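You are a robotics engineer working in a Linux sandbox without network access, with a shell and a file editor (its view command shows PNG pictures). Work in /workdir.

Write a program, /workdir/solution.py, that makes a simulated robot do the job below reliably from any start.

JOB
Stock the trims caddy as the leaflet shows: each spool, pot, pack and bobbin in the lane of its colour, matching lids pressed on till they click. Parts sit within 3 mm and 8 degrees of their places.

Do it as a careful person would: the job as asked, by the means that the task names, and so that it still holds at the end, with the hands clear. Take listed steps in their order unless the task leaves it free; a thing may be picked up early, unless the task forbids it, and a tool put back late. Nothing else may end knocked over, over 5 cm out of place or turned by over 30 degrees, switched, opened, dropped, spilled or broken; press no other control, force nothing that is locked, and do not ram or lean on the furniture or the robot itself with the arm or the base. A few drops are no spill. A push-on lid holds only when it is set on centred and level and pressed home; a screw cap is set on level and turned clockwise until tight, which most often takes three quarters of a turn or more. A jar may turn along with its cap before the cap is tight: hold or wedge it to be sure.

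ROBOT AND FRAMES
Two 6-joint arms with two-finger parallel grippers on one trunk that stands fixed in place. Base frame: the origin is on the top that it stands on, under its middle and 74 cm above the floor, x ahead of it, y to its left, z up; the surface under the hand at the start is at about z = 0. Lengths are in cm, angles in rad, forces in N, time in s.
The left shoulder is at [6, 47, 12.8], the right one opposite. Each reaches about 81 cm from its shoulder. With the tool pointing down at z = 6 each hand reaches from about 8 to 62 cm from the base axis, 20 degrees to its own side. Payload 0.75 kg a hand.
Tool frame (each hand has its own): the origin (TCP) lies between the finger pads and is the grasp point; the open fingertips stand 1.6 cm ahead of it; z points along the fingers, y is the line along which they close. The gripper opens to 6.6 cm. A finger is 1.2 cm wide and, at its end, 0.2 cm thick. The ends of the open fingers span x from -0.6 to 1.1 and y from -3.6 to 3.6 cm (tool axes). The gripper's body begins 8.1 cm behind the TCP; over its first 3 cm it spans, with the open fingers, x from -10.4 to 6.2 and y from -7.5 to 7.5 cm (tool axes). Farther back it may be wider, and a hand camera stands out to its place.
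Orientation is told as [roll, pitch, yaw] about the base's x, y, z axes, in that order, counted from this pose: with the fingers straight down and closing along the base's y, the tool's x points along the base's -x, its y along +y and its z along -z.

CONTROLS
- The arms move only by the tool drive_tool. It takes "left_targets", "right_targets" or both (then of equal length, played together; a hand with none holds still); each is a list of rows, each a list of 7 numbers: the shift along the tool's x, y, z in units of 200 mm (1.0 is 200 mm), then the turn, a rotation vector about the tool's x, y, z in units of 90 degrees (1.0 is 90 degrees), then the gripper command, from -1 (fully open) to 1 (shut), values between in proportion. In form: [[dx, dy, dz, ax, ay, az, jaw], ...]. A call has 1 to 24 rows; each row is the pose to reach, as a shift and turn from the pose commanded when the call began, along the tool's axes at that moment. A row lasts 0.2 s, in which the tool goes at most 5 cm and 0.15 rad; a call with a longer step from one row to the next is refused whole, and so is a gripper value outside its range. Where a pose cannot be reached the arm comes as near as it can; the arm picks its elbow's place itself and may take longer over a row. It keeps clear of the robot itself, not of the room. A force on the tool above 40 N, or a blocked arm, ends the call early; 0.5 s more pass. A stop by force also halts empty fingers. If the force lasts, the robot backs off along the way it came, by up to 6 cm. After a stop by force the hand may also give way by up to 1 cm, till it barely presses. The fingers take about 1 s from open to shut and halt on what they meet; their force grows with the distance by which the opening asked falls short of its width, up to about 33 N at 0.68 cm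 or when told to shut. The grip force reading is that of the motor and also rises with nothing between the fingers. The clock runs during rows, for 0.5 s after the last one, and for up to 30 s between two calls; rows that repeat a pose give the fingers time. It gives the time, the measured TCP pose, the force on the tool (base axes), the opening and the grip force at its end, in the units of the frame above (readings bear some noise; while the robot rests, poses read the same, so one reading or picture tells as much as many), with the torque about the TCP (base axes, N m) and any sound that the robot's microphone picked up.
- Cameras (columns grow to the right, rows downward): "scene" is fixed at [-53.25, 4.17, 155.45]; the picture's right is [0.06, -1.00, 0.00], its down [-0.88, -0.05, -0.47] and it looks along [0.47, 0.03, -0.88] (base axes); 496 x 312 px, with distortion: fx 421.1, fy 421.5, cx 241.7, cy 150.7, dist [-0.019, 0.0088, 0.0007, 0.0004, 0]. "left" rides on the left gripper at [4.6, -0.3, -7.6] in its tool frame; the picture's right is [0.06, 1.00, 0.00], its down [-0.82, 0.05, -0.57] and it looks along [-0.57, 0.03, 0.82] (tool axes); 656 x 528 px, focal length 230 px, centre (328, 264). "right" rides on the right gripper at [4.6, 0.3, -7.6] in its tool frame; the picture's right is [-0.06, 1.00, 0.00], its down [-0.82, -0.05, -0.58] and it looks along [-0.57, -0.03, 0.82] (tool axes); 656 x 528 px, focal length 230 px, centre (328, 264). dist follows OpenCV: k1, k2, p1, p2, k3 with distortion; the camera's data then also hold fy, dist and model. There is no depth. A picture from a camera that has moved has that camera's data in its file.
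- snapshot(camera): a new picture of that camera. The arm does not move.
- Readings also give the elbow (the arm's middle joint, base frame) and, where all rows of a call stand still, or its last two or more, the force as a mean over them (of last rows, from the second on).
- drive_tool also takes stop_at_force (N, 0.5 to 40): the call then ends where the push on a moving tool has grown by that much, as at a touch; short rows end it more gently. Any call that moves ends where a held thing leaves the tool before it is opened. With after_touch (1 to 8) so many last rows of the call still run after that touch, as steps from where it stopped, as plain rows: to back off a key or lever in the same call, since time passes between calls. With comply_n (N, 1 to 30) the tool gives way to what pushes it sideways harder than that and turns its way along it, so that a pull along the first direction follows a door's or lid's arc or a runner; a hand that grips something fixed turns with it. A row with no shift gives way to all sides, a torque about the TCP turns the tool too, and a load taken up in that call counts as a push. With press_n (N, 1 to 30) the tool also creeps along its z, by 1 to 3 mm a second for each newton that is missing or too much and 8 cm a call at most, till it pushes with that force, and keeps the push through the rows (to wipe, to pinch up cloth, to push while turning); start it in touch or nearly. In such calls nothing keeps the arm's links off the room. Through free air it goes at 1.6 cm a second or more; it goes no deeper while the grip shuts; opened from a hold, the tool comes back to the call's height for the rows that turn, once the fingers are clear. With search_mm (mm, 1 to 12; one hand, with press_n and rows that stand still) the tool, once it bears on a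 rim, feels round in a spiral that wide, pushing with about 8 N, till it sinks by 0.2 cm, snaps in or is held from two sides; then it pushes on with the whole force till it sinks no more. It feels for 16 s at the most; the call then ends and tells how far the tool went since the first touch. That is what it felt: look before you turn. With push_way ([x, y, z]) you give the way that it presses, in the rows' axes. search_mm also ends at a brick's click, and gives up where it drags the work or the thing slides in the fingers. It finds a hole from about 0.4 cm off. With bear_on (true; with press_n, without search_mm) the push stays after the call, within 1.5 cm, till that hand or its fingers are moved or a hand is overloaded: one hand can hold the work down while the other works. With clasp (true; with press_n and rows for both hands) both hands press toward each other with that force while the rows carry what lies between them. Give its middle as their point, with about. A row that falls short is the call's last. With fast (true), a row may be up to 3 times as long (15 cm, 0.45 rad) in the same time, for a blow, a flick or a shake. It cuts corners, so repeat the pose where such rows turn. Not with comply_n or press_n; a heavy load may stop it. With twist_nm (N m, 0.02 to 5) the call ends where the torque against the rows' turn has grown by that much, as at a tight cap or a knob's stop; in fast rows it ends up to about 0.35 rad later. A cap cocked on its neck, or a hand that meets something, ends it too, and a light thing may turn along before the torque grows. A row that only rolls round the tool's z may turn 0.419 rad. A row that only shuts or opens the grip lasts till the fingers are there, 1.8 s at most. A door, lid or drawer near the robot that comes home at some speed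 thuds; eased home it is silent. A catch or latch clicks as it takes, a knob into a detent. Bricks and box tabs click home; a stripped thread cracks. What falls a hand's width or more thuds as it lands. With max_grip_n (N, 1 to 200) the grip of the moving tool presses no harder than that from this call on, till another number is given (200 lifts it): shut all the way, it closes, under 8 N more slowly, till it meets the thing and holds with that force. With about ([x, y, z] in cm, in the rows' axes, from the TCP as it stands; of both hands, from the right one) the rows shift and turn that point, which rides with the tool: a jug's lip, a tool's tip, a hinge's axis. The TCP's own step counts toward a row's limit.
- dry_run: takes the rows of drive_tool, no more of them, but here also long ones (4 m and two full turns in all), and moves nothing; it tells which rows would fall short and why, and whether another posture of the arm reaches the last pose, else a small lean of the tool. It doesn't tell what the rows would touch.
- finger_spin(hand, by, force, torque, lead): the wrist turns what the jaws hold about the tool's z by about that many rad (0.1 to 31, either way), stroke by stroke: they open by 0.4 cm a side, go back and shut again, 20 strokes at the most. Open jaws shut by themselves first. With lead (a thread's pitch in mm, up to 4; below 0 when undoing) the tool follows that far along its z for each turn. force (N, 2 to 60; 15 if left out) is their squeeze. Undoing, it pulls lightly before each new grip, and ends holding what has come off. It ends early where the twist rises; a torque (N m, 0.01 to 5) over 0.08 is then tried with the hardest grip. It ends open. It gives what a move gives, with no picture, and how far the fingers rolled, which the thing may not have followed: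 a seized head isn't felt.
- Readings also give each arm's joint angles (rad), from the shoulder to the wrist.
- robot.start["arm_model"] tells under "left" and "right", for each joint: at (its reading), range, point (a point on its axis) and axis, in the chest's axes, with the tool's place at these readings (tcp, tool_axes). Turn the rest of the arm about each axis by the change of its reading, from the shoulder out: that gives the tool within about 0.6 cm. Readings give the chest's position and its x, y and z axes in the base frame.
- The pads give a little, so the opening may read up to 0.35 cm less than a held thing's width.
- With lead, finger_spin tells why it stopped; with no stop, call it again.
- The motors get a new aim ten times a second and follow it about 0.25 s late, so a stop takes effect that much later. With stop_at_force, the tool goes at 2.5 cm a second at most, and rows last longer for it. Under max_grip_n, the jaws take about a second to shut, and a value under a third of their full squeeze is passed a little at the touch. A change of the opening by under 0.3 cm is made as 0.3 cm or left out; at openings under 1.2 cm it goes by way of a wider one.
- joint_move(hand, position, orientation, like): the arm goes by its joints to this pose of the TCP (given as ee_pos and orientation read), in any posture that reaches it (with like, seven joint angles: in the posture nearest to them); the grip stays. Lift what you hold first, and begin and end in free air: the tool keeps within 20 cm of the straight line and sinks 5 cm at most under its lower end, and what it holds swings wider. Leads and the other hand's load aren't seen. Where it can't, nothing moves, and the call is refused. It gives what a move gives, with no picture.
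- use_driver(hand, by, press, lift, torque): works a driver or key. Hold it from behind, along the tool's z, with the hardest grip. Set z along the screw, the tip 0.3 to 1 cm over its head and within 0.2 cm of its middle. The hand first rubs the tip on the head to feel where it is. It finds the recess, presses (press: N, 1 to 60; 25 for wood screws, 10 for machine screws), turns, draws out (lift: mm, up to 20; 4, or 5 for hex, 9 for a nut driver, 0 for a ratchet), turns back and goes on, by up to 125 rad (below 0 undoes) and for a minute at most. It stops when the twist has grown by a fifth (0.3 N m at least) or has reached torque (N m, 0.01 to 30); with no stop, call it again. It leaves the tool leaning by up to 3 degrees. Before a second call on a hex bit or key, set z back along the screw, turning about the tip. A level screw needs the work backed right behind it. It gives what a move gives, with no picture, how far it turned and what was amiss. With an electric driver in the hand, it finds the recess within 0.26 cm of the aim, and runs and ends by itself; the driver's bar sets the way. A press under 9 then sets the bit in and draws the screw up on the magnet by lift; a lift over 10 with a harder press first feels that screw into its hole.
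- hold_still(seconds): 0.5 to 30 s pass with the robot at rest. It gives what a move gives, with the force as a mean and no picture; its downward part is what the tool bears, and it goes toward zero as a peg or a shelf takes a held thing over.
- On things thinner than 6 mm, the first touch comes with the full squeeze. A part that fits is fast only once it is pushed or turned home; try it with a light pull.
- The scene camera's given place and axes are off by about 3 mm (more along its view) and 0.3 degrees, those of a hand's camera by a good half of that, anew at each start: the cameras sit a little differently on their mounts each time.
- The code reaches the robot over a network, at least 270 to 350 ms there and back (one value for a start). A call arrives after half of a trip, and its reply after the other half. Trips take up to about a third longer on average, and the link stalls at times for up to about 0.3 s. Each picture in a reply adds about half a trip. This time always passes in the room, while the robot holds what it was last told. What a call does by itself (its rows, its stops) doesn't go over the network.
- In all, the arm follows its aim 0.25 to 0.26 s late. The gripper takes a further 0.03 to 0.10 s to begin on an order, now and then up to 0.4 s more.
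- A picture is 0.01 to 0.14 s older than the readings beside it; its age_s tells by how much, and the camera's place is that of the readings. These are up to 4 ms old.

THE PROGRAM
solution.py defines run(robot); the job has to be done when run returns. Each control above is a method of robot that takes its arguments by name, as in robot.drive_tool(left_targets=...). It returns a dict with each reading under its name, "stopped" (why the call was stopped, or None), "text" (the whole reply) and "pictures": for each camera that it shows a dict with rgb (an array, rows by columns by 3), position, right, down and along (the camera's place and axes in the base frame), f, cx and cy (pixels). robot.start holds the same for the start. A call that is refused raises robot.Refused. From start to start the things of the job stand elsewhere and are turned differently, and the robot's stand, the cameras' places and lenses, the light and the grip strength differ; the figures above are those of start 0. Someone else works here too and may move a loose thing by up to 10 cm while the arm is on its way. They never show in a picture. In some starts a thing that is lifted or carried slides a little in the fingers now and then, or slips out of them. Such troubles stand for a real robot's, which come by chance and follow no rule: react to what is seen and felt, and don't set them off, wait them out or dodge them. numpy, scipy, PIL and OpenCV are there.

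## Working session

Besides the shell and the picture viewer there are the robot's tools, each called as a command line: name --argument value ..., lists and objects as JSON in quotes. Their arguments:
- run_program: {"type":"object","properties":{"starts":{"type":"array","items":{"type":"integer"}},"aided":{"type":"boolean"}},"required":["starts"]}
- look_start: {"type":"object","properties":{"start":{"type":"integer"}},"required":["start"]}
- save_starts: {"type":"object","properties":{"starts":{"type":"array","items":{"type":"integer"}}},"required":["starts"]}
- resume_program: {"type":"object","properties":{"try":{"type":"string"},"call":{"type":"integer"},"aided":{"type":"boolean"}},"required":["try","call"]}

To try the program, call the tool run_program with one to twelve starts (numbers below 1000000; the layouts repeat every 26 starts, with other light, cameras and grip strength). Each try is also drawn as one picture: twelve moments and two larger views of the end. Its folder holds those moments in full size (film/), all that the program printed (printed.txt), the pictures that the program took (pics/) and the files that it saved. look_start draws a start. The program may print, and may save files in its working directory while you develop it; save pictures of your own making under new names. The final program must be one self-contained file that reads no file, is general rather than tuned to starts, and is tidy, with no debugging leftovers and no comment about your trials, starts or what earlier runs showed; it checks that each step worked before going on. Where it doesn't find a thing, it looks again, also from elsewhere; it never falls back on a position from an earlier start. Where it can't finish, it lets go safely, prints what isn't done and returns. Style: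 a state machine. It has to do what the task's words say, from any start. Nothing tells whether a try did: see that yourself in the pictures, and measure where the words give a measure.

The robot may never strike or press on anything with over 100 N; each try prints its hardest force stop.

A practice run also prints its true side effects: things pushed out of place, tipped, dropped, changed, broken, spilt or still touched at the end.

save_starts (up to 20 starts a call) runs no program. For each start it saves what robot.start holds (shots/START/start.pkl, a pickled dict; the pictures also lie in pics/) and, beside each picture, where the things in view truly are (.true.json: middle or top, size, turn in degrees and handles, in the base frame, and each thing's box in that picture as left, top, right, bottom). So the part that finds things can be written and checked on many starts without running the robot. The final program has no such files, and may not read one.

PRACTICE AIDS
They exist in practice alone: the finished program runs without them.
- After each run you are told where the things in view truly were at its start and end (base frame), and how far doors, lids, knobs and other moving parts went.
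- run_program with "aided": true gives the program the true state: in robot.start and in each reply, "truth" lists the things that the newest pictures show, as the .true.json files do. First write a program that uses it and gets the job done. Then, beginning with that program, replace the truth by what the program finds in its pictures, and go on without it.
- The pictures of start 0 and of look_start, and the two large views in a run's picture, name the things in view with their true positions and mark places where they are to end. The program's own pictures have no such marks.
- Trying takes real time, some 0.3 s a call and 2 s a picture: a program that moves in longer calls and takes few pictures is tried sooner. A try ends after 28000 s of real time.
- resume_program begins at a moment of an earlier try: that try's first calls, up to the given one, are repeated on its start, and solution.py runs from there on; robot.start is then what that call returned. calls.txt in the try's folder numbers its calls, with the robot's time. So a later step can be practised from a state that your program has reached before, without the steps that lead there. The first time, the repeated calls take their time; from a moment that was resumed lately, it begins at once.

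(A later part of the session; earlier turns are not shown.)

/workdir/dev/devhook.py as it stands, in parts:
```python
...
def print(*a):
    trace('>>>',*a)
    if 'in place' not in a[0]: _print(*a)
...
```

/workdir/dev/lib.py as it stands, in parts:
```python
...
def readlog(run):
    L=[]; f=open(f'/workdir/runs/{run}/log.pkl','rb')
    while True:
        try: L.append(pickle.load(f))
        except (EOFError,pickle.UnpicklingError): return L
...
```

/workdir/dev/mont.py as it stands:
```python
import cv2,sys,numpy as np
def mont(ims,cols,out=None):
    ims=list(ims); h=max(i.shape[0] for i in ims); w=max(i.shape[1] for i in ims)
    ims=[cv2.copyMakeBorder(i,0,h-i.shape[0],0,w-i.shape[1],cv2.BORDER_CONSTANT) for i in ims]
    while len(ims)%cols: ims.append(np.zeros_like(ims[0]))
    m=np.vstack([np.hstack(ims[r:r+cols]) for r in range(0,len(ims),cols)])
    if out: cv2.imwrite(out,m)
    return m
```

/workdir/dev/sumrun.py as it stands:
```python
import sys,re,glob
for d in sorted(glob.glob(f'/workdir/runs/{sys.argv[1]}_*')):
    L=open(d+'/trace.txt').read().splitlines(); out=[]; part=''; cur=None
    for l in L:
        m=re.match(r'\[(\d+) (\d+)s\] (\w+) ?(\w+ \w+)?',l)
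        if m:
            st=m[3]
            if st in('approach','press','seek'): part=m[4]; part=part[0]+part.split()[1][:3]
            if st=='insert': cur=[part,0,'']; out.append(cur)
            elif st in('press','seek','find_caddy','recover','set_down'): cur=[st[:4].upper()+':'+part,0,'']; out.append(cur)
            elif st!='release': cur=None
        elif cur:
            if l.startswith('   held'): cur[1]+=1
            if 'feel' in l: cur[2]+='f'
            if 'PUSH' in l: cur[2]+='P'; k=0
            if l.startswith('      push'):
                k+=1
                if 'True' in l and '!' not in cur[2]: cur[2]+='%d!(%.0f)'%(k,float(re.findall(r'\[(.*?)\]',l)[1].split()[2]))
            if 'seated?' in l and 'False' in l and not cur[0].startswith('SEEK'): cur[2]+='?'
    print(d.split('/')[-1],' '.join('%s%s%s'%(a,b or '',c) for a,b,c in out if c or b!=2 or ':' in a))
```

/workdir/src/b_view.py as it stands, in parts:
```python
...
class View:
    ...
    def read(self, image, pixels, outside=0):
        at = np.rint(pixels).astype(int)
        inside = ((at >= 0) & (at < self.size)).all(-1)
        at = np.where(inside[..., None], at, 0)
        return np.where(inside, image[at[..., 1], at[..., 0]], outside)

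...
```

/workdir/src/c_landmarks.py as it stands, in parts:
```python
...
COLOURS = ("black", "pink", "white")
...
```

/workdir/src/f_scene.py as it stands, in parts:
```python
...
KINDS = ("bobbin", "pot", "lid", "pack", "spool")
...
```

View /workdir/v/a.png

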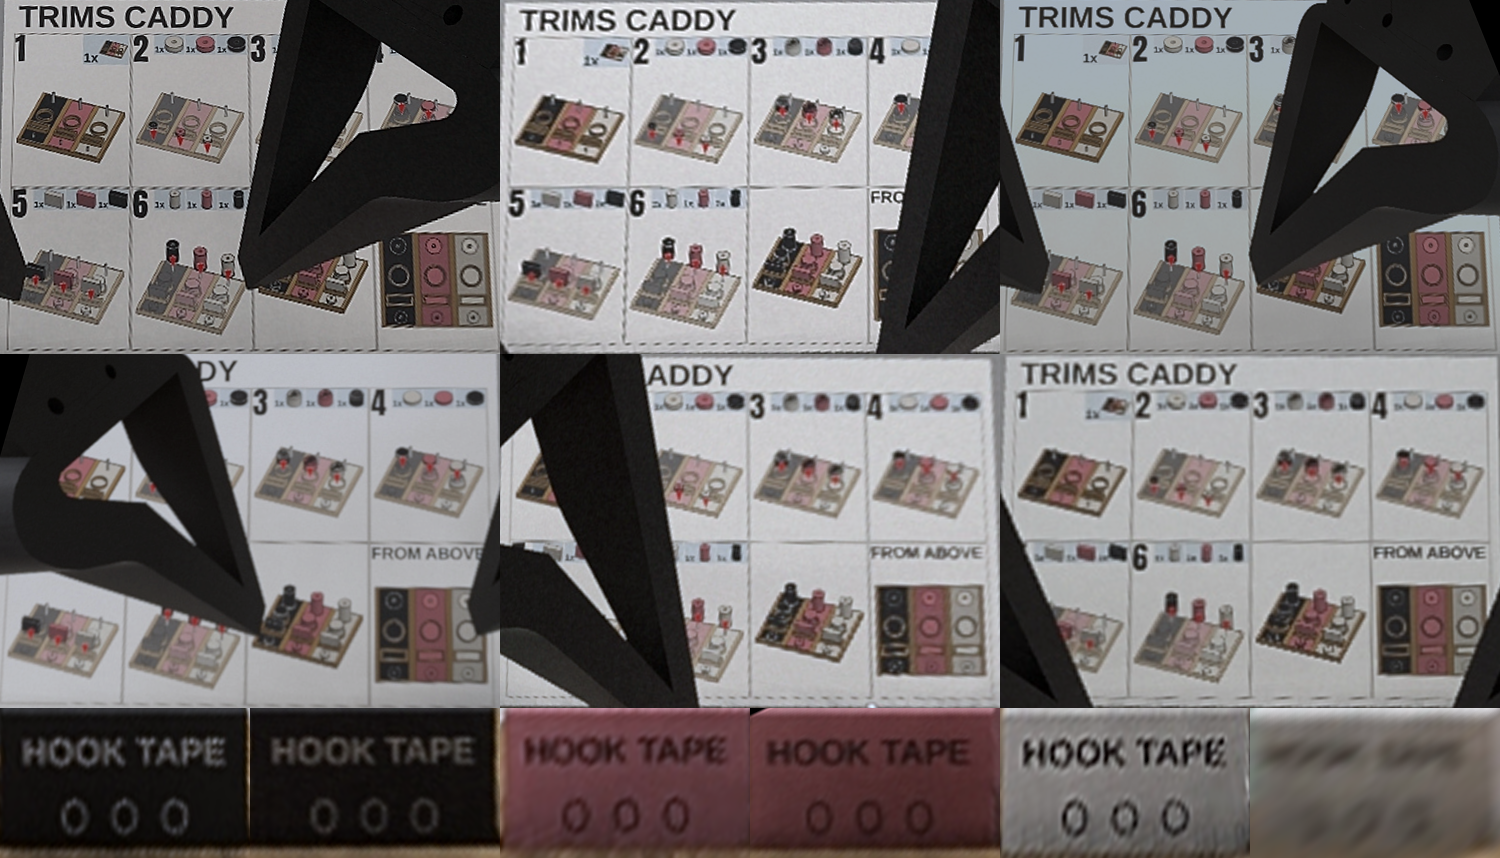

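run_program --starts '[31,34,36,38,40,42,44,45,48,51]' --aided true

```text
start 31: the program ran to its end; ended at 925 s after 496 calls; force stops 0; side effects: none; picture: runs/020_start31/film.png
truly, at the start (base frame, cm): trims caddy middle [32.0, -0.5, 2.9], turned -90.0 degrees; black trims spool middle [23.7, 16.9, 2.9], turned 171.0 degrees; black ring pot middle [48.1, -40.3, 2.1], turned 46.0 degrees; black hook tape pack middle [31.1, 16.8, 2.6], turned 127.0 degrees; black plastic bobbin middle [24.5, -37.5, 1.3], turned 178.0 degrees; pink trims spool middle [35.9, 27.2, 3.7], turned -102.0 degrees; pink ring pot middle [41.6, -20.2, 2.5], turned 169.0 degrees; pink hook tape pack middle [24.1, 41.0, 2.9], turned -19.0 degrees; pink plastic bobbin middle [26.5, -16.6, 1.2], turned 27.0 degrees; white trims spool middle [48.2, 35.5, 3.7], turned 171.0 degrees; white ring pot middle [42.2, -28.4, 2.5], turned 175.0 degrees; white hook tape pack middle [23.6, 30.2, 2.9], turned 106.0 degrees; black pot lid middle [32.8, -27.3, 1.3], turned 7.0 degrees; pink pot lid middle [35.9, -36.9, 1.3], turned -169.0 degrees; white pot lid middle [32.6, -18.4, 1.3], turned -138.0 degrees; pot board middle [35.5, -28.0, 0.4], turned -90.0 degrees
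truly, at the end (base frame, cm): trims caddy middle [31.9, -0.6, 2.9], turned -90.0 degrees; black trims spool middle [39.4, 7.5, 4.7], turned 176.0 degrees; black ring pot middle [32.7, 7.5, 3.5], turned 141.0 degrees; black hook tape pack middle [27.3, 7.5, 3.9], turned 90.0 degrees; black plastic bobbin middle [23.5, 7.6, 2.3], turned -13.0 degrees; pink trims spool middle [39.4, -0.6, 4.7], turned -133.0 degrees; pink ring pot middle [32.7, -0.6, 3.5], turned -163.0 degrees; pink hook tape pack middle [27.4, -0.6, 3.9], turned -90.0 degrees; pink plastic bobbin middle [23.5, -0.6, 2.3], turned -22.0 degrees; white trims spool middle [39.4, -8.8, 4.7], turned 143.0 degrees; white ring pot middle [32.8, -8.8, 3.5], turned -153.0 degrees; white hook tape pack middle [27.3, -8.8, 3.9], turned 90.0 degrees; white plastic bobbin middle [23.5, -8.9, 2.3], turned -73.0 degrees; black pot lid middle [32.7, 7.5, 4.9], turned 5.0 degrees; pink pot lid middle [32.7, -0.6, 4.9], turned -134.0 degrees; white pot lid middle [32.8, -8.8, 4.9], turned -127.0 degrees
The caddy is stocked.

start 34: the program ran to its end; ended at 1063 s after 570 calls; force stops 0; side effects: none; picture: runs/020_start34/film.png
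truly, at the start (base frame, cm): trims caddy middle [32.0, 9.5, 2.9], turned -90.0 degrees; black trims spool middle [54.3, 38.4, 1.7], turned 89.0 degrees; black ring pot middle [43.6, -24.0, 2.5], turned -168.0 degrees; black hook tape pack middle [26.7, 26.6, 2.1], turned -158.0 degrees; black plastic bobbin middle [25.1, -15.5, 1.3], turned 110.0 degrees; pink trims spool middle [33.7, 40.2, 3.7], turned -178.0 degrees; pink ring pot middle [44.0, -10.8, 2.5], turned 90.0 degrees; pink hook tape pack middle [26.3, 37.5, 2.9], turned 139.0 degrees; pink plastic bobbin middle [30.2, -17.2, 1.3], turned -61.0 degrees; white trims spool middle [37.7, 26.3, 2.9], turned 75.0 degrees; white ring pot middle [45.7, -16.3, 2.5], turned -88.0 degrees; white hook tape pack middle [26.7, 49.9, 2.9], turned 172.0 degrees; white plastic bobbin middle [16.3, -23.3, 0.5], turned -25.0 degrees; black pot lid middle [37.0, -18.9, 1.3], turned -166.0 degrees; pink pot lid middle [49.6, -27.0, 1.2], turned 174.0 degrees; white pot lid middle [35.5, -7.1, 1.3], turned -137.0 degrees
truly, at the end (base frame, cm): trims caddy middle [32.0, 9.5, 2.9], turned -90.0 degrees; black trims spool middle [39.5, 17.7, 4.7], turned -149.0 degrees; black ring pot middle [32.8, 17.7, 3.5], turned -93.0 degrees; black hook tape pack middle [27.3, 17.7, 3.9], turned 90.0 degrees; black plastic bobbin middle [23.6, 17.7, 2.3], turned 179.0 degrees; pink trims spool middle [39.5, 9.5, 4.7], turned 153.0 degrees; pink ring pot middle [32.7, 9.4, 3.5], turned 69.0 degrees; pink hook tape pack middle [27.3, 9.4, 3.9], turned 90.0 degrees; pink plastic bobbin middle [23.6, 9.4, 2.3], turned -81.0 degrees; white trims spool middle [39.5, 1.2, 4.7], turned 59.0 degrees; white ring pot middle [32.8, 1.3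, 3.5], turned -68.0 degrees; white hook tape pack middle [27.4, 1.2, 3.9], turned 90.0 degrees; white plastic bobbin middle [23.6, 1.3, 2.3], turned -71.0 degrees; black pot lid middle [32.8, 17.7, 4.9], turned -99.0 degrees; pink pot lid middle [32.7, 9.4, 4.9], turned -115.0 degrees; white pot lid middle [32.8, 1.3, 4.9], turned -127.0 degrees
The caddy is stocked.

start 36: the program ran to its end; ended at 1145 s after 583 calls; force stops 0; side effects: none; picture: runs/020_start36/film.png
truly, at the start (base frame, cm): trims caddy middle [35.0, 8.4, 2.9], turned -85.0 degrees; black trims spool middle [50.0, 23.9, 1.7], turned -176.0 degrees; black ring pot middle [24.5, -10.8, 2.5], turned 65.0 degrees; black hook tape pack middle [28.4, 26.7, 2.6], turned 109.0 degrees; pink trims spool middle [45.0, 37.0, 3.7], turned -9.0 degrees; pink ring pot middle [43.6, -12.1, 2.5], turned 93.0 degrees; pink hook tape pack middle [31.0, 34.0, 2.9], turned -110.0 degrees; pink plastic bobbin middle [31.9, -16.4, 1.3], turned 93.0 degrees; white trims spool middle [37.2, 44.2, 3.7], turned 31.0 degrees; white ring pot middle [43.2, -24.6, 2.5], turned -137.0 degrees; white hook tape pack middle [26.6, 42.9, 2.9], turned -56.0 degrees; white plastic bobbin middle [23.2, -24.2, 1.3], turned -9.0 degrees; black pot lid middle [37.2, -16.6, 1.3], turned -172.0 degrees; pink pot lid middle [34.3, -27.8, 1.3], turned 123.0 degrees; white pot lid middle [35.5, -10.8, 1.3], turned 90.0 degrees; pot board middle [35.5, -18.0, 0.4], turned -90.0 degrees
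truly, at the end (base frame, cm): trims caddy middle [35.0, 8.4, 2.9], turned -85.0 degrees; black trims spool middle [41.8, 17.3, 4.7], turned -55.0 degrees; black ring pot middle [35.2, 16.7, 3.5], turned 103.0 degrees; black hook tape pack middle [29.8, 16.1, 3.9], turned 95.0 degrees; pink trims spool middle [42.5, 9.1, 4.7], turned -37.0 degrees; pink ring pot middle [35.8, 8.6, 3.5], turned 110.0 degrees; pink hook tape pack middle [30.4, 8.1, 3.9], turned -86.0 degrees; pink plastic bobbin middle [26.6, 7.7, 2.3], turned 62.0 degrees; white trims spool middle [43.2, 0.8, 4.7], turned -21.0 degrees; white ring pot middle [36.5, 0.3, 3.5], turned -105.0 degrees; white hook tape pack middle [31.0, -0.2, 3.9], turned 95.0 degrees; white plastic bobbin middle [27.4, -0.4, 2.3], turned -57.0 degrees; black pot lid middle [35.2, 16.7, 4.9], turned -111.0 degrees; pink pot lid middle [35.8, 8.6, 4.9], turned 111.0 degrees; white pot lid middle [36.5, 0.3, 4.9], turned 94.0 degrees; spool board middle [35.5, 39.5, 0.4], turned -90.0 degrees
white pack: a pose is out of reach
The caddy is stocked.

start 38: the program ran to its end; ended at 1109 s after 574 calls; force stops 0; side effects: none; picture: runs/020_start38/film.png
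truly, at the start (base frame, cm): trims caddy middle [30.6, 2.1, 2.9], turned 166.0 degrees; black trims spool middle [53.1, 31.0, 1.7], turned 76.0 degrees; black ring pot middle [42.1, -32.8, 2.5], turned -94.0 degrees; black hook tape pack middle [46.1, 20.6, 2.9], turned 156.0 degrees; black plastic bobbin middle [15.2, -29.4, 0.5], turned -74.0 degrees; pink trims spool middle [37.2, 21.7, 3.7], turned -156.0 degrees; pink ring pot middle [43.0, -19.3, 2.5], turned -27.0 degrees; pink hook tape pack middle [32.3, 36.8, 2.9], turned -24.0 degrees; pink plastic bobbin middle [21.1, -21.8, 1.0], turned 165.0 degrees; white trims spool middle [45.6, 45.1, 1.7], turned 177.0 degrees; white ring pot middle [45.5, -26.7, 2.5], turned -77.0 degrees; white hook tape pack middle [27.9, 29.9, 2.9], turned 8.0 degrees; white plastic bobbin middle [23.8, -29.4, 1.3], turned -160.0 degrees; black pot lid middle [35.5, -28.0, 1.3], turned 90.0 degrees; pink pot lid middle [35.7, -37.4, 1.3], turned 135.0 degrees; white pot lid middle [31.4, -17.1, 1.3], turned -169.0 degrees
truly, at the end (base frame, cm): trims caddy middle [30.3, 1.2, 2.9], turned 166.0 degrees; black trims spool middle [36.5, -8.1, 4.7], turned 105.0 degrees; black ring pot middle [38.1, -1.5, 3.5], turned -59.0 degrees; black hook tape pack middle [39.4, 3.7, 3.9], turned 166.0 degrees; black plastic bobbin middle [40.2, 7.4, 2.3], turned -38.0 degrees; pink trims spool middle [28.5, -6.0, 4.7], turned 152.0 degrees; pink ring pot middle [30.1, 0.5, 3.5], turned -1.0 degrees; pink hook tape pack middle [31.4, 5.7, 3.9], turned -14.0 degrees; white trims spool middle [20.6, -4.0, 4.7], turned 1.0 degrees; white ring pot middle [22.2, 2.5, 3.5], turned -23.0 degrees; white hook tape pack middle [23.4, 7.6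, 3.9], turned -14.0 degrees; black pot lid middle [38.1, -1.5, 4.9], turned 121.0 degrees; pink pot lid middle [30.1, 0.5, 4.9], turned -174.0 degrees; white pot lid middle [22.2, 2.5, 4.9], turned -137.0 degrees; pink sleep shorts middle [33.9, 56.0, 3.2], its own corners (two of the hem, then the upper outer ends) [[37.9, 60.8, 0.1], [26.9, 58.9, 0.1], [25.2, 61.1, 2.5], [38.2, 65.1, 0.5]], the middle of its top edge [25.4, 56.8, 4.5], 19% lying open; spool board middle [35.5, 29.5, 0.4], turned -90.0 degrees
pink spool: it is not where it was
The caddy is stocked.

start 40: the program ran to its end; ended at 1055 s after 533 calls; force stops 0; side effects: none; picture: runs/020_start40/film.png
truly, at the start (base frame, cm): trims caddy middle [33.6, -0.6, 2.9], turned -92.0 degrees; black trims spool middle [28.2, 16.5, 2.9], turned 59.0 degrees; black ring pot middle [47.4, -35.8, 2.5], turned 128.0 degrees; black hook tape pack middle [46.3, 25.9, 2.9], turned -40.0 degrees; black plastic bobbin middle [30.9, -40.1, 0.9], turned -160.0 degrees; pink trims spool middle [43.7, 17.3, 2.9], turned -93.0 degrees; pink ring pot middle [44.7, -18.3, 2.5], turned 1.0 degrees; pink hook tape pack middle [31.9, 29.6, 2.9], turned 104.0 degrees; pink plastic bobbin middle [28.0, -18.1, 1.3], turned -53.0 degrees; white trims spool middle [48.0, 33.1, 3.7], turned 166.0 degrees; white ring pot middle [46.6, -26.1, 2.5], turned -16.0 degrees; white hook tape pack middle [28.9, 38.1, 2.9], turned 157.0 degrees; white plastic bobbin middle [17.2, -28.5, 0.5], turned 121.0 degrees; black pot lid middle [30.3, -28.0, 1.3], turned 160.0 degrees; pink pot lid middle [39.1, -36.9, 1.3], turned 17.0 degrees; white pot lid middle [35.5, -17.9, 1.3], turned 153.0 degrees
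truly, at the end (base frame, cm): trims caddy middle [33.6, -0.7, 2.9], turned -91.0 degrees; black trims spool middle [41.4, 7.3, 4.7], turned 77.0 degrees; black hook tape pack middle [29.2, 7.5, 3.9], turned -91.0 degrees; black plastic bobbin middle [25.4, 7.7, 2.3], turned -58.0 degrees; pink trims spool middle [41.1, -0.9, 4.7], turned -105.0 degrees; pink ring pot middle [34.4, -0.7, 3.5], turned 19.0 degrees; pink hook tape pack middle [29.0, -0.7, 3.9], turned 88.0 degrees; pink plastic bobbin middle [25.2, -0.5, 2.3], turned -94.0 degrees; white trims spool middle [40.9, -9.2, 4.7], turned 148.0 degrees; white ring pot middle [34.2, -8.9, 3.5], turned 22.0 degrees; white hook tape pack middle [28.9, -8.9, 3.9], turned -91.0 degrees; white plastic bobbin middle [25.0, -8.8, 2.3], turned 84.0 degrees; black pot lid middle [34.6, 7.4, 4.9], turned -141.0 degrees; pink pot lid middle [34.4, -0.7, 4.9], turned 59.0 degrees; white pot lid middle [34.2, -8.9, 4.9], turned 165.0 degrees; pink sleep shorts middle [33.9, 56.0, 3.2], its own corners (two of the hem, then the upper outer ends) [[37.9, 60.9, 0.1], [26.9, 58.9, 0.1], [25.2, 61.2, 2.5], [38.2, 65.2, 0.5]], the middle of its top edge [25.4, 56.9, 4.5], 19% lying open
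The caddy is stocked.

start 42: the program ran to its end; ended at 889 s after 473 calls; force stops 0; side effects: none; picture: runs/020_start42/film.png
truly, at the start (base frame, cm): trims caddy middle [24.3, -0.3, 2.9], turned 1.0 degrees; black trims spool middle [35.3, 15.6, 2.9], turned -26.0 degrees; black ring pot middle [33.6, -40.1, 2.2], turned 2.0 degrees; black hook tape pack middle [34.5, 40.7, 2.9], turned -114.0 degrees; black plastic bobbin middle [14.6, -30.8, 0.5], turned 135.0 degrees; pink trims spool middle [44.5, 15.3, 2.9], turned -121.0 degrees; pink ring pot middle [43.5, -17.6, 2.5], turned -140.0 degrees; pink hook tape pack middle [28.8, 24.5, 2.9], turned -119.0 degrees; pink plastic bobbin middle [29.2, -19.4, 1.3], turned 40.0 degrees; white trims spool middle [26.8, 14.5, 1.7], turned -18.0 degrees; white ring pot middle [48.6, -36.4, 2.5], turned 115.0 degrees; white hook tape pack middle [25.6, 33.4, 2.9], turned 86.0 degrees; white plastic bobbin middle [27.9, -38.2, 1.3], turned 165.0 degrees; black pot lid middle [21.4, -24.6, 1.2], turned 172.0 degrees; pink pot lid middle [33.2, -31.1, 1.3], turned 169.0 degrees; white pot lid middle [36.2, -24.3, 1.3], turned -14.0 degrees
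truly, at the end (base frame, cm): trims caddy middle [24.3, -0.3, 2.9], turned 1.0 degrees; black trims spool middle [16.0, 7.1, 4.7], turned -56.0 degrees; black ring pot middle [16.1, 0.5, 3.5], turned 86.0 degrees; black hook tape pack middle [16.2, -4.9, 3.9], turned -179.0 degrees; black plastic bobbin middle [16.2, -8.8, 2.3], turned 154.0 degrees; pink trims spool middle [24.2, 7.3, 4.7], turned -143.0 degrees; pink ring pot middle [24.3, 0.6, 3.5], turned -100.0 degrees; pink hook tape pack middle [24.4, -4.9, 3.9], turned -179.0 degrees; pink plastic bobbin middle [24.5, -8.7, 2.3], turned 59.0 degrees; white trims spool middle [32.5, 7.3, 4.7], turned 34.0 degrees; white ring pot middle [32.5, 0.6, 3.5], turned 168.0 degrees; white hook tape pack middle [32.6, -4.9, 3.9], turned 1.0 degrees; white plastic bobbin middle [32.6, -8.7, 2.3], turned -141.0 degrees; black pot lid middle [16.1, 0.5, 4.9], turned -124.0 degrees; pink pot lid middle [24.3, 0.6, 4.9], turned -140.0 degrees; white pot lid middle [32.5, 0.6, 4.9], turned 14.0 degrees
The caddy is stocked.

start 44: the program ran to its end; ended at 1112 s after 576 calls; force stops 0; side effects: none; picture: runs/020_start44/film.png
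truly, at the start (base frame, cm): trims caddy middle [31.7, 5.5, 2.9], turned -91.0 degrees; black trims spool middle [46.2, 20.1, 2.9], turned -133.0 degrees; black hook tape pack middle [23.9, 23.7, 2.9], turned -122.0 degrees; black plastic bobbin middle [15.0, -29.1, 0.5], turned 143.0 degrees; pink trims spool middle [38.2, 31.8, 3.7], turned 82.0 degrees; pink ring pot middle [42.8, -15.4, 2.5], turned -123.0 degrees; pink hook tape pack middle [25.1, 33.4, 2.9], turned -176.0 degrees; pink plastic bobbin middle [21.4, -18.6, 1.1], turned -50.0 degrees; white trims spool middle [33.1, 42.6, 3.7], turned -156.0 degrees; white ring pot middle [48.0, -22.5, 2.5], turned 100.0 degrees; white hook tape pack middle [23.4, 42.8, 2.9], turned -156.0 degrees; white plastic bobbin middle [28.4, -31.5, 1.3], turned 60.0 degrees; black pot lid middle [35.4, -21.7, 1.3], turned -145.0 degrees; pink pot lid middle [35.4, -34.4, 1.3], turned -124.0 degrees; white pot lid middle [34.9, -13.1, 1.3], turned 35.0 degrees; spool board middle [35.5, 34.5, 0.4], turned -90.0 degrees
truly, at the end (base frame, cm): trims caddy middle [31.4, 5.3, 2.9], turned -89.0 degrees; black trims spool middle [38.8, 13.6, 4.7], turned -141.0 degrees; black ring pot middle [32.1, 13.5, 3.5], turned 69.0 degrees; black hook tape pack middle [26.8, 13.5, 3.9], turned -89.0 degrees; black plastic bobbin middle [22.9, 13.4, 2.3], turned -61.0 degrees; pink trims spool middle [39.0, 5.3, 4.7], turned 66.0 degrees; pink ring pot middle [32.2, 5.4, 3.5], turned -94.0 degrees; pink hook tape pack middle [26.8, 5.2, 3.9], turned 90.0 degrees; pink plastic bobbin middle [23.0, 5.1, 2.3], turned 154.0 degrees; white trims spool middle [39.0, -2.8, 4.7], turned 102.0 degrees; white ring pot middle [32.3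, -3.0, 3.5], turned 134.0 degrees; white hook tape pack middle [26.9, -3.0, 3.9], turned 91.0 degrees; white plastic bobbin middle [23.1, -3.0, 2.3], turned 37.0 degrees; black pot lid middle [32.1, 13.5, 4.9], turned -88.0 degrees; pink pot lid middle [32.2, 5.4, 4.9], turned -91.0 degrees; white pot lid middle [32.3, -3.0, 4.9], turned 45.0 degrees
The caddy is stocked.

start 45: the program ran to its end; ended at 1082 s after 557 calls; force stops 0; side effects: none; picture: runs/020_start45/film.png
truly, at the start (base frame, cm): trims caddy middle [24.7, -1.2, 2.9], turned -1.0 degrees; black trims spool middle [34.8, 27.8, 3.7], turned 108.0 degrees; black ring pot middle [35.8, -26.7, 2.5], turned 13.0 degrees; black hook tape pack middle [37.0, 20.7, 2.9], turned 31.0 degrees; black plastic bobbin middle [24.3, -30.9, 1.3], turned -151.0 degrees; pink trims spool middle [45.6, 44.3, 2.9], turned -14.0 degrees; pink ring pot middle [44.0, -20.8, 2.5], turned 90.0 degrees; pink hook tape pack middle [29.1, 24.0, 2.9], turned -61.0 degrees; pink plastic bobbin middle [23.5, -20.0, 1.3], turned 76.0 degrees; white trims spool middle [49.7, 28.0, 3.7], turned -61.0 degrees; white ring pot middle [46.6, -31.3, 2.5], turned 149.0 degrees; white hook tape pack middle [24.1, 40.0, 2.9], turned 38.0 degrees; white plastic bobbin middle [13.0, -28.4, 0.5], turned 152.0 degrees; black pot lid middle [29.4, -23.5, 1.3], turned -106.0 degrees; pink pot lid middle [38.3, -37.2, 1.3], turned -136.0 degrees; white pot lid middle [31.2, -16.6, 1.2], turned 178.0 degrees
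truly, at the end (base frame, cm): trims caddy middle [24.7, -1.2, 2.9], turned -1.0 degrees; black trims spool middle [16.7, 6.4, 4.7], turned 68.0 degrees; black hook tape pack middle [16.5, -5.6, 3.9], turned -1.0 degrees; black plastic bobbin middle [16.3, -9.4, 2.3], turned -121.0 degrees; pink trims spool middle [24.9, 6.2, 4.7], turned -66.0 degrees; pink ring pot middle [24.7, -0.5, 3.5], turned 130.0 degrees; pink hook tape pack middle [24.6, -5.7, 3.9], turned -1.0 degrees; pink plastic bobbin middle [24.5, -9.6, 2.3], turned 93.0 degrees; white trims spool middle [33.1, 6.1, 4.7], turned -97.0 degrees; white ring pot middle [33.0, -0.5, 3.5], turned -173.0 degrees; white hook tape pack middle [32.9, -6.0, 3.9], turned 179.0 degrees; white plastic bobbin middle [32.8, -9.7, 2.3], turned 151.0 degrees; black pot lid middle [16.5, -0.3, 4.9], turned -76.0 degrees; pink pot lid middle [24.7, -0.5, 4.9], turned -75.0 degrees; white pot lid middle [33.0, -0.5, 4.9], turned 176.0 degrees; pink sleep shorts middle [33.9, 56.0, 3.2], its own corners (two of the hem, then the upper outer ends) [[37.9, 60.8, 0.1], [26.9, 58.9, 0.1], [25.2, 61.1, 2.5], [38.2, 65.1, 0.5]], the middle of its top edge [25.4, 56.8, 4.5], 19% lying open
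black pot: there is no way to take it to its place
The caddy is stocked.

start 48: the program ran to its end; ended at 988 s after 512 calls; force stops 0; side effects: none; picture: runs/020_start48/film.png
truly, at the start (base frame, cm): trims caddy middle [26.0, -0.2, 2.9], turned 1.0 degrees; black trims spool middle [26.3, 20.6, 3.7], turned -164.0 degrees; black ring pot middle [41.3, -28.9, 2.5], turned -60.0 degrees; black hook tape pack middle [43.7, 15.0, 2.1], turned 123.0 degrees; black plastic bobbin middle [17.0, -34.6, 0.5], turned 108.0 degrees; pink trims spool middle [44.5, 43.1, 2.9], turned 95.0 degrees; pink ring pot middle [43.9, -21.8, 2.5], turned 91.0 degrees; pink hook tape pack middle [24.1, 27.3, 2.9], turned -161.0 degrees; pink plastic bobbin middle [45.7, -16.9, 0.9], turned 179.0 degrees; white trims spool middle [33.9, 36.0, 3.7], turned 60.0 degrees; white ring pot middle [37.4, -37.7, 2.5], turned -176.0 degrees; white hook tape pack middle [24.9, 44.0, 0.9], turned 145.0 degrees; white plastic bobbin middle [21.3, -28.2, 1.0], turned 155.0 degrees; pink pot lid middle [21.5, -18.8, 1.0], turned 77.0 degrees; white pot lid middle [36.4, -17.8, 1.2], turned -58.0 degrees; spool board middle [35.5, 29.5, 0.4], turned -90.0 degrees
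truly, at the end (base frame, cm): trims caddy middle [26.0, -0.1, 2.9], turned 1.0 degrees; black trims spool middle [17.7, 7.3, 4.7], turned 171.0 degrees; black ring pot middle [17.8, 0.5, 3.5], turned -14.0 degrees; black hook tape pack middle [17.8, -4.7, 3.9], turned -179.0 degrees; black plastic bobbin middle [18.0, -8.6, 2.3], turned 130.0 degrees; pink trims spool middle [25.8, 7.4, 4.7], turned 31.0 degrees; pink ring pot middle [26.0, 0.7, 3.5], turned 105.0 degrees; pink hook tape pack middle [26.1, -4.6, 3.9], turned -179.0 degrees; pink plastic bobbin middle [26.1, -8.5, 2.3], turned 166.0 degrees; white trims spool middle [34.1, 7.5, 4.7], turned 36.0 degrees; white ring pot middle [34.2, 0.8, 3.5], turned -133.0 degrees; white hook tape pack middle [34.3, -4.6, 3.9], turned -179.0 degrees; white plastic bobbin middle [34.3, -8.4, 2.3], turned -125.0 degrees; black pot lid middle [17.8, 0.5, 4.9], turned -4.0 degrees; pink pot lid middle [26.0, 0.7, 4.9], turned 14.0 degrees; white pot lid middle [34.2, 0.8, 4.9], turned -79.0 degrees
pink pot: stopped in row 4 (right hand): the held thing left the tool
pink pot: it has slipped out
The caddy is stocked.

start 51: the program ran to its end; ended at 983 s after 526 calls; force stops 0; side effects: none; picture: runs/020_start51/film.png
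truly, at the start (base frame, cm): trims caddy middle [23.6, 2.3, 2.9], turned 178.0 degrees; black trims spool middle [47.6, 44.2, 1.7], turned -3.0 degrees; black ring pot middle [44.0, -35.2, 2.5], turned 90.0 degrees; black hook tape pack middle [34.1, 31.3, 2.9], turned 151.0 degrees; black plastic bobbin middle [24.1, -38.0, 1.3], turned 69.0 degrees; pink trims spool middle [23.9, 19.3, 3.7], turned 32.0 degrees; pink ring pot middle [44.0, -20.8, 2.5], turned 90.0 degrees; pink hook tape pack middle [26.5, 27.1, 2.9], turned 34.0 degrees; pink plastic bobbin middle [38.0, -35.3, 1.3], turned 132.0 degrees; white trims spool middle [48.4, 31.4, 3.7], turned -2.0 degrees; white ring pot middle [48.5, -27.8, 2.5], turned -77.0 degrees; white hook tape pack middle [23.8, 40.2, 2.9], turned -34.0 degrees; white plastic bobbin middle [15.5, -27.7, 0.5], turned -25.0 degrees; black pot lid middle [32.6, -27.0, 1.3], turned -40.0 degrees; pink pot lid middle [21.7, -24.1, 1.2], turned -16.0 degrees; white pot lid middle [43.9, -12.5, 0.5], turned -5.0 degrees
truly, at the end (base frame, cm): trims caddy middle [23.4, 2.0, 2.9], turned 177.0 degrees; black trims spool middle [31.3, -5.9, 4.7], turned 131.0 degrees; black ring pot middle [31.6, 0.8, 3.5], turned 129.0 degrees; black hook tape pack middle [31.8, 6.3, 3.9], turned 177.0 degrees; black plastic bobbin middle [32.1, 10.0, 2.3], turned -55.0 degrees; pink trims spool middle [23.1, -5.5, 4.7], turned 9.0 degrees; pink ring pot middle [23.4, 1.3, 3.5], turned 136.0 degrees; pink hook tape pack middle [23.7, 6.7, 3.9], turned -3.0 degrees; pink plastic bobbin middle [23.9, 10.4, 2.3], turned 180.0 degrees; white trims spool middle [14.9, -5.1, 4.7], turned -54.0 degrees; white ring pot middle [15.2, 1.6, 3.5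], turned -11.0 degrees; white hook tape pack middle [15.5, 7.0, 3.9], turned -3.0 degrees; white plastic bobbin middle [15.7, 10.8, 2.3], turned 48.0 degrees; black pot lid middle [31.6, 0.8, 4.9], turned -12.0 degrees; pink pot lid middle [23.4, 1.3, 4.9], turned -34.0 degrees; white pot lid middle [15.2, 1.6, 4.9], turned 27.0 degrees
pink bobbin: it is not where it was
The caddy is stocked.
```

```bash
cd /workdir; python dev/sumrun.py 020; ls runs/020_start36 runs/020_start36/film | head -40; cat > dev/cadmove.py <<'EOF'
exec(open('/workdir/dev/lib.py').read())
for d in sorted(glob.glob(f'/workdir/runs/{sys.argv[1]}_*')):
    run=d.split('/')[-1]; last=None; st=''; out=[]; fmax=(0,)
    for e in readlog(run):
        if e.get('tag')=='state': st=e['state']+' '+('' if e['part'] is None else COLOURS[e['part']%3][0]+KINDS[e['part']//3])
        r=e.get('r') or {}
        if e['kind']=='drive_tool':
            s='left' if 'left_targets' in e['args'] else 'right'; F=np.linalg.norm(r[s+'_wrist_force'])
            if 'lid' not in st: fmax=max(fmax,(round(F),e['n'],st))
        for t in r.get('truth') or []:
            if t['name']=='trims caddy':
                c=np.r_[t['centre'][:2],t['yaw']]
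                if last is not None and (abs(c-last)[:2].max()>.25 or abs(c-last)[2]>1.5): out.append('#%d %s %s'%(e['n'],st,(c-last).round(1))); last=c
                if last is None: last=c
    print(run,'; '.join(out),'| max F',fmax)
EOF
python dev/cadmove.py 020; python dev/cadmove.py 019
```

```text
020_start31 bbob3P pbob3f wbob3 blid1P1!(12) plid2P3!(27) wlid1P3!(25) bpac3f
020_start34 SET_:bbob bbob2? wbob3P ppot3f wpot3 SET_:blid blid1P3!(24) plid1P3!(22) wlid1P2!(18) ppac3f SET_:bspo
020_start36 SET_:bbob SET_:bbob wbob3f SET_:blid blid1P1!(13)? plid1P PRES:plidP3!(25) wlid1P2!(17) wpac3f RECO:wpac SET_:bspo
020_start38 SET_:bbob bbob3 pbob4P FIND:pbob pbob3f wpot3f blid1P2!(17) plid2P2!(21) wlid1P4!(2) SET_:bspo RECO:pspo SEEK:pspo SET_:wspo
020_start40 bbob3f wbob3 ppot3 blid1P PRES:blidP4!(28)? plid1P PRES:plidP3!(32) wlid2P4!(3) wpac3P bspo3
020_start42 ppot3 blid1P3!(29) plid1P2!(21) wlid1P3!(26)?
020_start44 bbob9PP? pbob5Pf ppot3 blid1P PRES:blidP3!(26)? plid1P2!(19) wlid1P PRES:wlidP1!(12) bpac2?
020_start45 RECO:bpot SEEK:bpot SEEK:bpot blid1P2!(19) plid1P? PRES:plidP2!(26)? wlid1P2!(22)? bpac3f wspo3f
020_start48 ppot1 RECO:ppot RECO:ppot SEEK:ppot blid1P3!(29) plid1P3!(28) wlid1P3!(27) ppac3f? SET_:wpac bspo2?
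020_start51 bbob5P RECO:pbob SEEK:pbob blid1P3!(25) plid1P1!(16) wlid3P3!(26) SET_:bspo pspo3f
runs/020_start36:
calls.txt
film
film.png
log.pkl
pics
printed.txt
solution.py
trace.txt

runs/020_start36/film:
00_0s.png
01_39s.png
02_77s.png
03_116s.png
04_195s.png
05_273s.png
06_379s.png
07_525s.png
08_723s.png
09_847s.png
10_996s.png
11_1145s.png
020_start31  | max F (19, 126, 'insert pbobbin')
020_start34  | max F (15, 163, 'insert wbobbin')
020_start36  | max F (17, 457, 'insert wpack')
020_start38 #147 insert pbobbin [-0.3 -0.8  0. ] | max F (20, 171, 'insert pbobbin')
020_start40  | max F (13, 436, 'insert wpack')
020_start42  | max F (19, 75, 'grasp bbobbin')
020_start44 #116 insert bbobbin [-0.3 -0.2  2. ] | max F (26, 164, 'insert pbobbin')
020_start45  | max F (19, 539, 'insert wspool')
020_start48  | max F (14, 356, 'insert ppack')
020_start51 #97 insert bbobbin [-0.2 -0.3 -1. ] | max F (15, 91, 'insert bbobbin')
019_start21 #15 survey  [-1.8  0.3  0. ]; #16 survey  [-7.3  1.6  4. ] | max F (12, 209, 'insert wpot')
019_start23  | max F (13, 484, 'insert wspool')
019_start27  | max F (16, 234, 'insert wpot')
019_start29  | max F (15, 174, 'insert pbobbin')
019_start33  | max F (13, 216, 'insert ppot')
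019_start46 #15 survey  [-7.9 -2.2  0. ] | max F (20, 382, 'insert ppack')
```

```bash
cd /workdir; cat dev/tr.sh; sh dev/tr.sh 020_start44 74 135 | cut -c1-150 | head -90
```

```text
#!/bin/bash
# tr.sh run from to : part of a trace between two patterns
awk "/$2/{f=1} f&&/$3/&&!/$2/{exit} f" /workdir/runs/$1/trace.txt | cut -c1-${4:-140}
   Caddy #14 0.74/664 [ 0.   0.6  0.4 -0.  -0.   0.1]
   Caddy #16 0.70/709 [-0.3 -0.4  0.3 -0.2  0.2  0.1]
   Caddy #18 0.64/430 [-0.1 -0.1  0.3 -0.1 -0.1  0. ]
   Caddy #22 0.69/81 [ 0.4 -1.5 -0.2  0.   0.  -0.1]
   Caddy #26 0.77/450 [-0.3 -0.2  0.1  0.   0.2  0. ]
   Caddy #28 0.88/98 [ 0.2 -0.5  0.3  0.1  0.1 -0. ]
   Caddy #30 0.00/0 [0. 0. 0. 0. 0. 0.]
   Caddy #32 0.00/0 [0. 0. 0. 0. 0. 0.]
   Caddy #34 0.00/0 [0. 0. 0. 0. 0. 0.]
   Caddy #36 0.55/582 [ 0.7  0.2 -0.7 -0.   0.3 -0.1]
   Board #16 0.00/0 [0. 0. 0. 0. 0. 0.]
   Board #18 0.68/147 [ 1.5  0.2 -1.3  0.   0.1  0. ]
   Board #22 0.64/152 [-0.   0.5 -0.7 -0.2 -0.   0.1]
   Board #26 0.62/122 [ 0.2  0.3 -0.7  0.1  0.   0.1]
   Board #28 0.64/88 [-0.4  0.  -0.8  0.   0.1  0. ]
   Board #30 0.58/71 [ 0.1  0.1 -1.  -0.   0.2  0. ]
   Board #32 0.55/70 [-0.1  0.1 -1.3 -0.3  0.2  0. ]
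   Board #34 0.64/70 [-0.7  0.9 -0.9  0.1  0.1  0.1]
   Board #36 0.60/160 [ 0.3  0.3 -1.1 -0.1 -0.1  0. ]
   mount [ 4.72 -0.29 -7.59]
   Caddy #39 0.69/864 [-0.1  0.2 -1.8 -0.1  0.5 -0. ]
   Caddy #41 0.70/697 [-0.1 -0.2 -0.6  0.   0.2  0.1]
   Caddy #43 0.66/784 [ 0.3  0.7  0.1  0.   0.1 -0. ]
   Caddy #45 0.68/650 [ 0.2  0.4  0.1  0.3  0.  -0.1]
   Caddy #47 0.65/745 [ 0.9  0.2  0.4  0.1 -0.1  0.1]
   Caddy #49 0.53/602 [-0.  -0.2  0.4 -0.3  0.2 -0.2]
   Caddy #53 0.58/364 [ 0.3  0.6  0.6  0.1  0.3 -0.1]
   Caddy #57 0.65/691 [-0.2  0.3  0.6  0.   0.1  0.1]
   Caddy #59 0.77/153 [ 0.3 -0.6  0.3  0.   0.  -0. ]
   Caddy #61 0.70/21 [0.6 0.7 0.1 0.  0.  0.1]
   Caddy #63 0.65/14 [ 0.8  0.6  0.3  0.   0.1 -0.1]
   Caddy #65 0.00/0 [0. 0. 0. 0. 0. 0.]
   Caddy #67 0.49/629 [ 1.6  0.4 -0.2 -0.1 -0.3 -0.2]
   Board #47 0.00/0 [0. 0. 0. 0. 0. 0.]
   Board #49 0.71/123 [-1.5 -0.8 -1.2  0.1 -0.1  0.3]
   Board #53 0.67/161 [-1.  -0.1 -1.1  0.   0.1  0.3]
   Board #57 0.71/109 [-0.2 -0.6 -1.   0.2  0.   0.3]
   Board #59 0.81/82 [-0.4 -0.4 -0.7  0.2 -0.   0.1]
   Board #61 0.79/77 [-0.6  0.3 -0.9  0.1 -0.1  0.3]
   Board #63 0.77/81 [-0.7  0.7 -1.6 -0.  -0.1  0.3]
   Board #65 0.58/102 [-0.5  0.6 -1.8  0.   0.   0.2]
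   Board #67 0.70/112 [-0.8 -0.1 -1.6  0.1 -0.1  0.2]
   found black spool 0.87 [46.81 20.2   2.72] 0 true at [46.2, 20.1, 2.9]|0
   found black lid 0.74 [ 36.11 -21.64   1.26] 2 true at [35.4, -21.7, 1.3]|0
   found black pot 0.57 [ 47.48 -35.16   2.04] 16 true at [46.6, -35.2, 2.2]|20
   found black pack 0.80 [24.41 23.79  2.64] 0 true at [23.9, 23.7, 2.9]|0
   found black bobbin 0.75 [ 15.8  -29.21   0.41] 1 true at [15.0, -29.1, 0.5]|0
   found pink spool 0.75 [38.65 31.85  3.7 ] 0 true at [38.2, 31.8, 3.7]|0
   found pink pot 0.70 [ 43.53 -15.32   2.3 ] 0 true at [42.8, -15.4, 2.5]|0
   found pink pack 0.82 [25.55 33.51  2.78] 1 true at [25.1, 33.4, 2.9]|0
   found pink lid 0.64 [ 36.17 -34.4    1.19] 1 true at [35.4, -34.4, 1.3]|0
   found pink bobbin 0.74 [ 22.08 -18.64   1.07] 31 true at [21.4, -18.6, 1.1]|30
   found white lid 0.72 [ 35.62 -13.05   1.32] 1 true at [34.9, -13.1, 1.3]|0
   found white pot 0.68 [ 48.74 -22.44   2.35] 0 true at [48.0, -22.5, 2.5]|0
   found white pack 0.72 [23.83 42.87  2.81] 0 true at [23.4, 42.8, 2.9]|0
   found white spool 0.70 [33.5  42.68  3.69] 0 true at [33.1, 42.6, 3.7]|0
   found white bobbin 0.80 [ 29.14 -31.5    1.19] 1 true at [28.4, -31.5, 1.3]|0
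[67 142s] choose  
[67 142s] approach black bobbin true at [15.0, -29.1, 0.5]|0
   plan right cost 7.4 lean 20 grip [0.72 0.   1.22] 20 rest None
   Caddy #70 0.68/113 [-0.3 -1.   0.9  0.  -0.   0.2]
   track #70 0.92/79 [-0.9  1.   1.  -0.1 -0.1 -0. ]
   track #72 0.89/147 [ 0.  -0.1  0.1 -0.1 -0.  -0. ]
[72 175s] grasp  
      slide #74 z 1.75 [ 0.6  0.2 -0.4] [-0.5  0.3  2.9] gap 4.09
   held #78 0.83/51 [-0.5 -0.1 -0.2  0.   0.   0. ] true at [15.1, -29.1, 6.2]|1
[78 185s] carry  
   held #81 0.79/51 [ 0.2 -0.1 -0.6  0.   0.1  0. ] true seat [0.2 0.2 7.2]|1
   Caddy #81 0.73/452 [ 0.3 -0.2  0.   0.1 -0.   0.1]
[81 193s] insert  
   held #83 0.79/51 [-0.  -0.  -0.1 -0.   0.   0. ] true seat [ 0.2 -0.2  3.2]|1
   Caddy #83 0.71/344 [-0.3  0.1 -0.   0.1  0.  -0. ]
      slide #84 z 6.77 [-0.6  2.8  6.9] [-2.1 -8.  -1.5] gap 2.48
      slide #85 z 6.12 [ 0.4 -1.  -2.1] [-1.5 -8.  -1.3] gap 2.48
      slide #86 z 5.47 [-0.4 -0.1  2.6] [-1.1 -3.5  0. ] gap 2.48
      slide #87 z 4.67 [1.2 3.1 2.6] [0.  4.4 9. ] gap 2.48
   held #90 0.78/51 [-0. -0.  0. -0.  0.  0.] true seat [ 0.  -0.1  4.1]|0
   Caddy #90 0.71/363 [ 0.3 -0.   0.2  0.1 -0.  -0. ]
      slide #91 z 6.79 [-1.2  0.9  5.4] [0.1 1.5 1.6] gap 2.48
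      slide #92 z 6.14 [0.2 0.4 1.4] [0.2 1.3 2.2] gap 2.48
      slide #93 z 5.49 [-1.   0.4 -0.3] [-0.1  0.6  1.8] gap 2.48
      slide #94 z 4.69 [0.4 0.  2.1] [0.6 0.5 6.7] gap 2.48
      slide #95 z 4.29 [0.6 0.6 5.5] [-1.6 -1.4 12.6] gap 2.48
      slide #96 z 3.49 [0.9 1.  8.7] [-3.5 -7.3 16.8] gap 2.45
   held #97 0.54/51 [-0.2  0.  -0.3  0.  -0.  -0. ] true seat [-0.1  0.1  1. ]|17
   Caddy #97 0.68/263 [-0.1  0.1  0.3  0.2  0.   0.1]
      slide #98 z 3.51 [1.2 1.  8.2] [-2.  -7.4 20.1] gap 2.45
      PUSH (5,) [-2.  -7.4 20.1]
      push #99 [-0.  -0.  -0.2] [ -2.3 -13.2  19.8] False
      push #100 [-0.2  0.2 -0.5] [-2.6 -6.3 18.5] False
```

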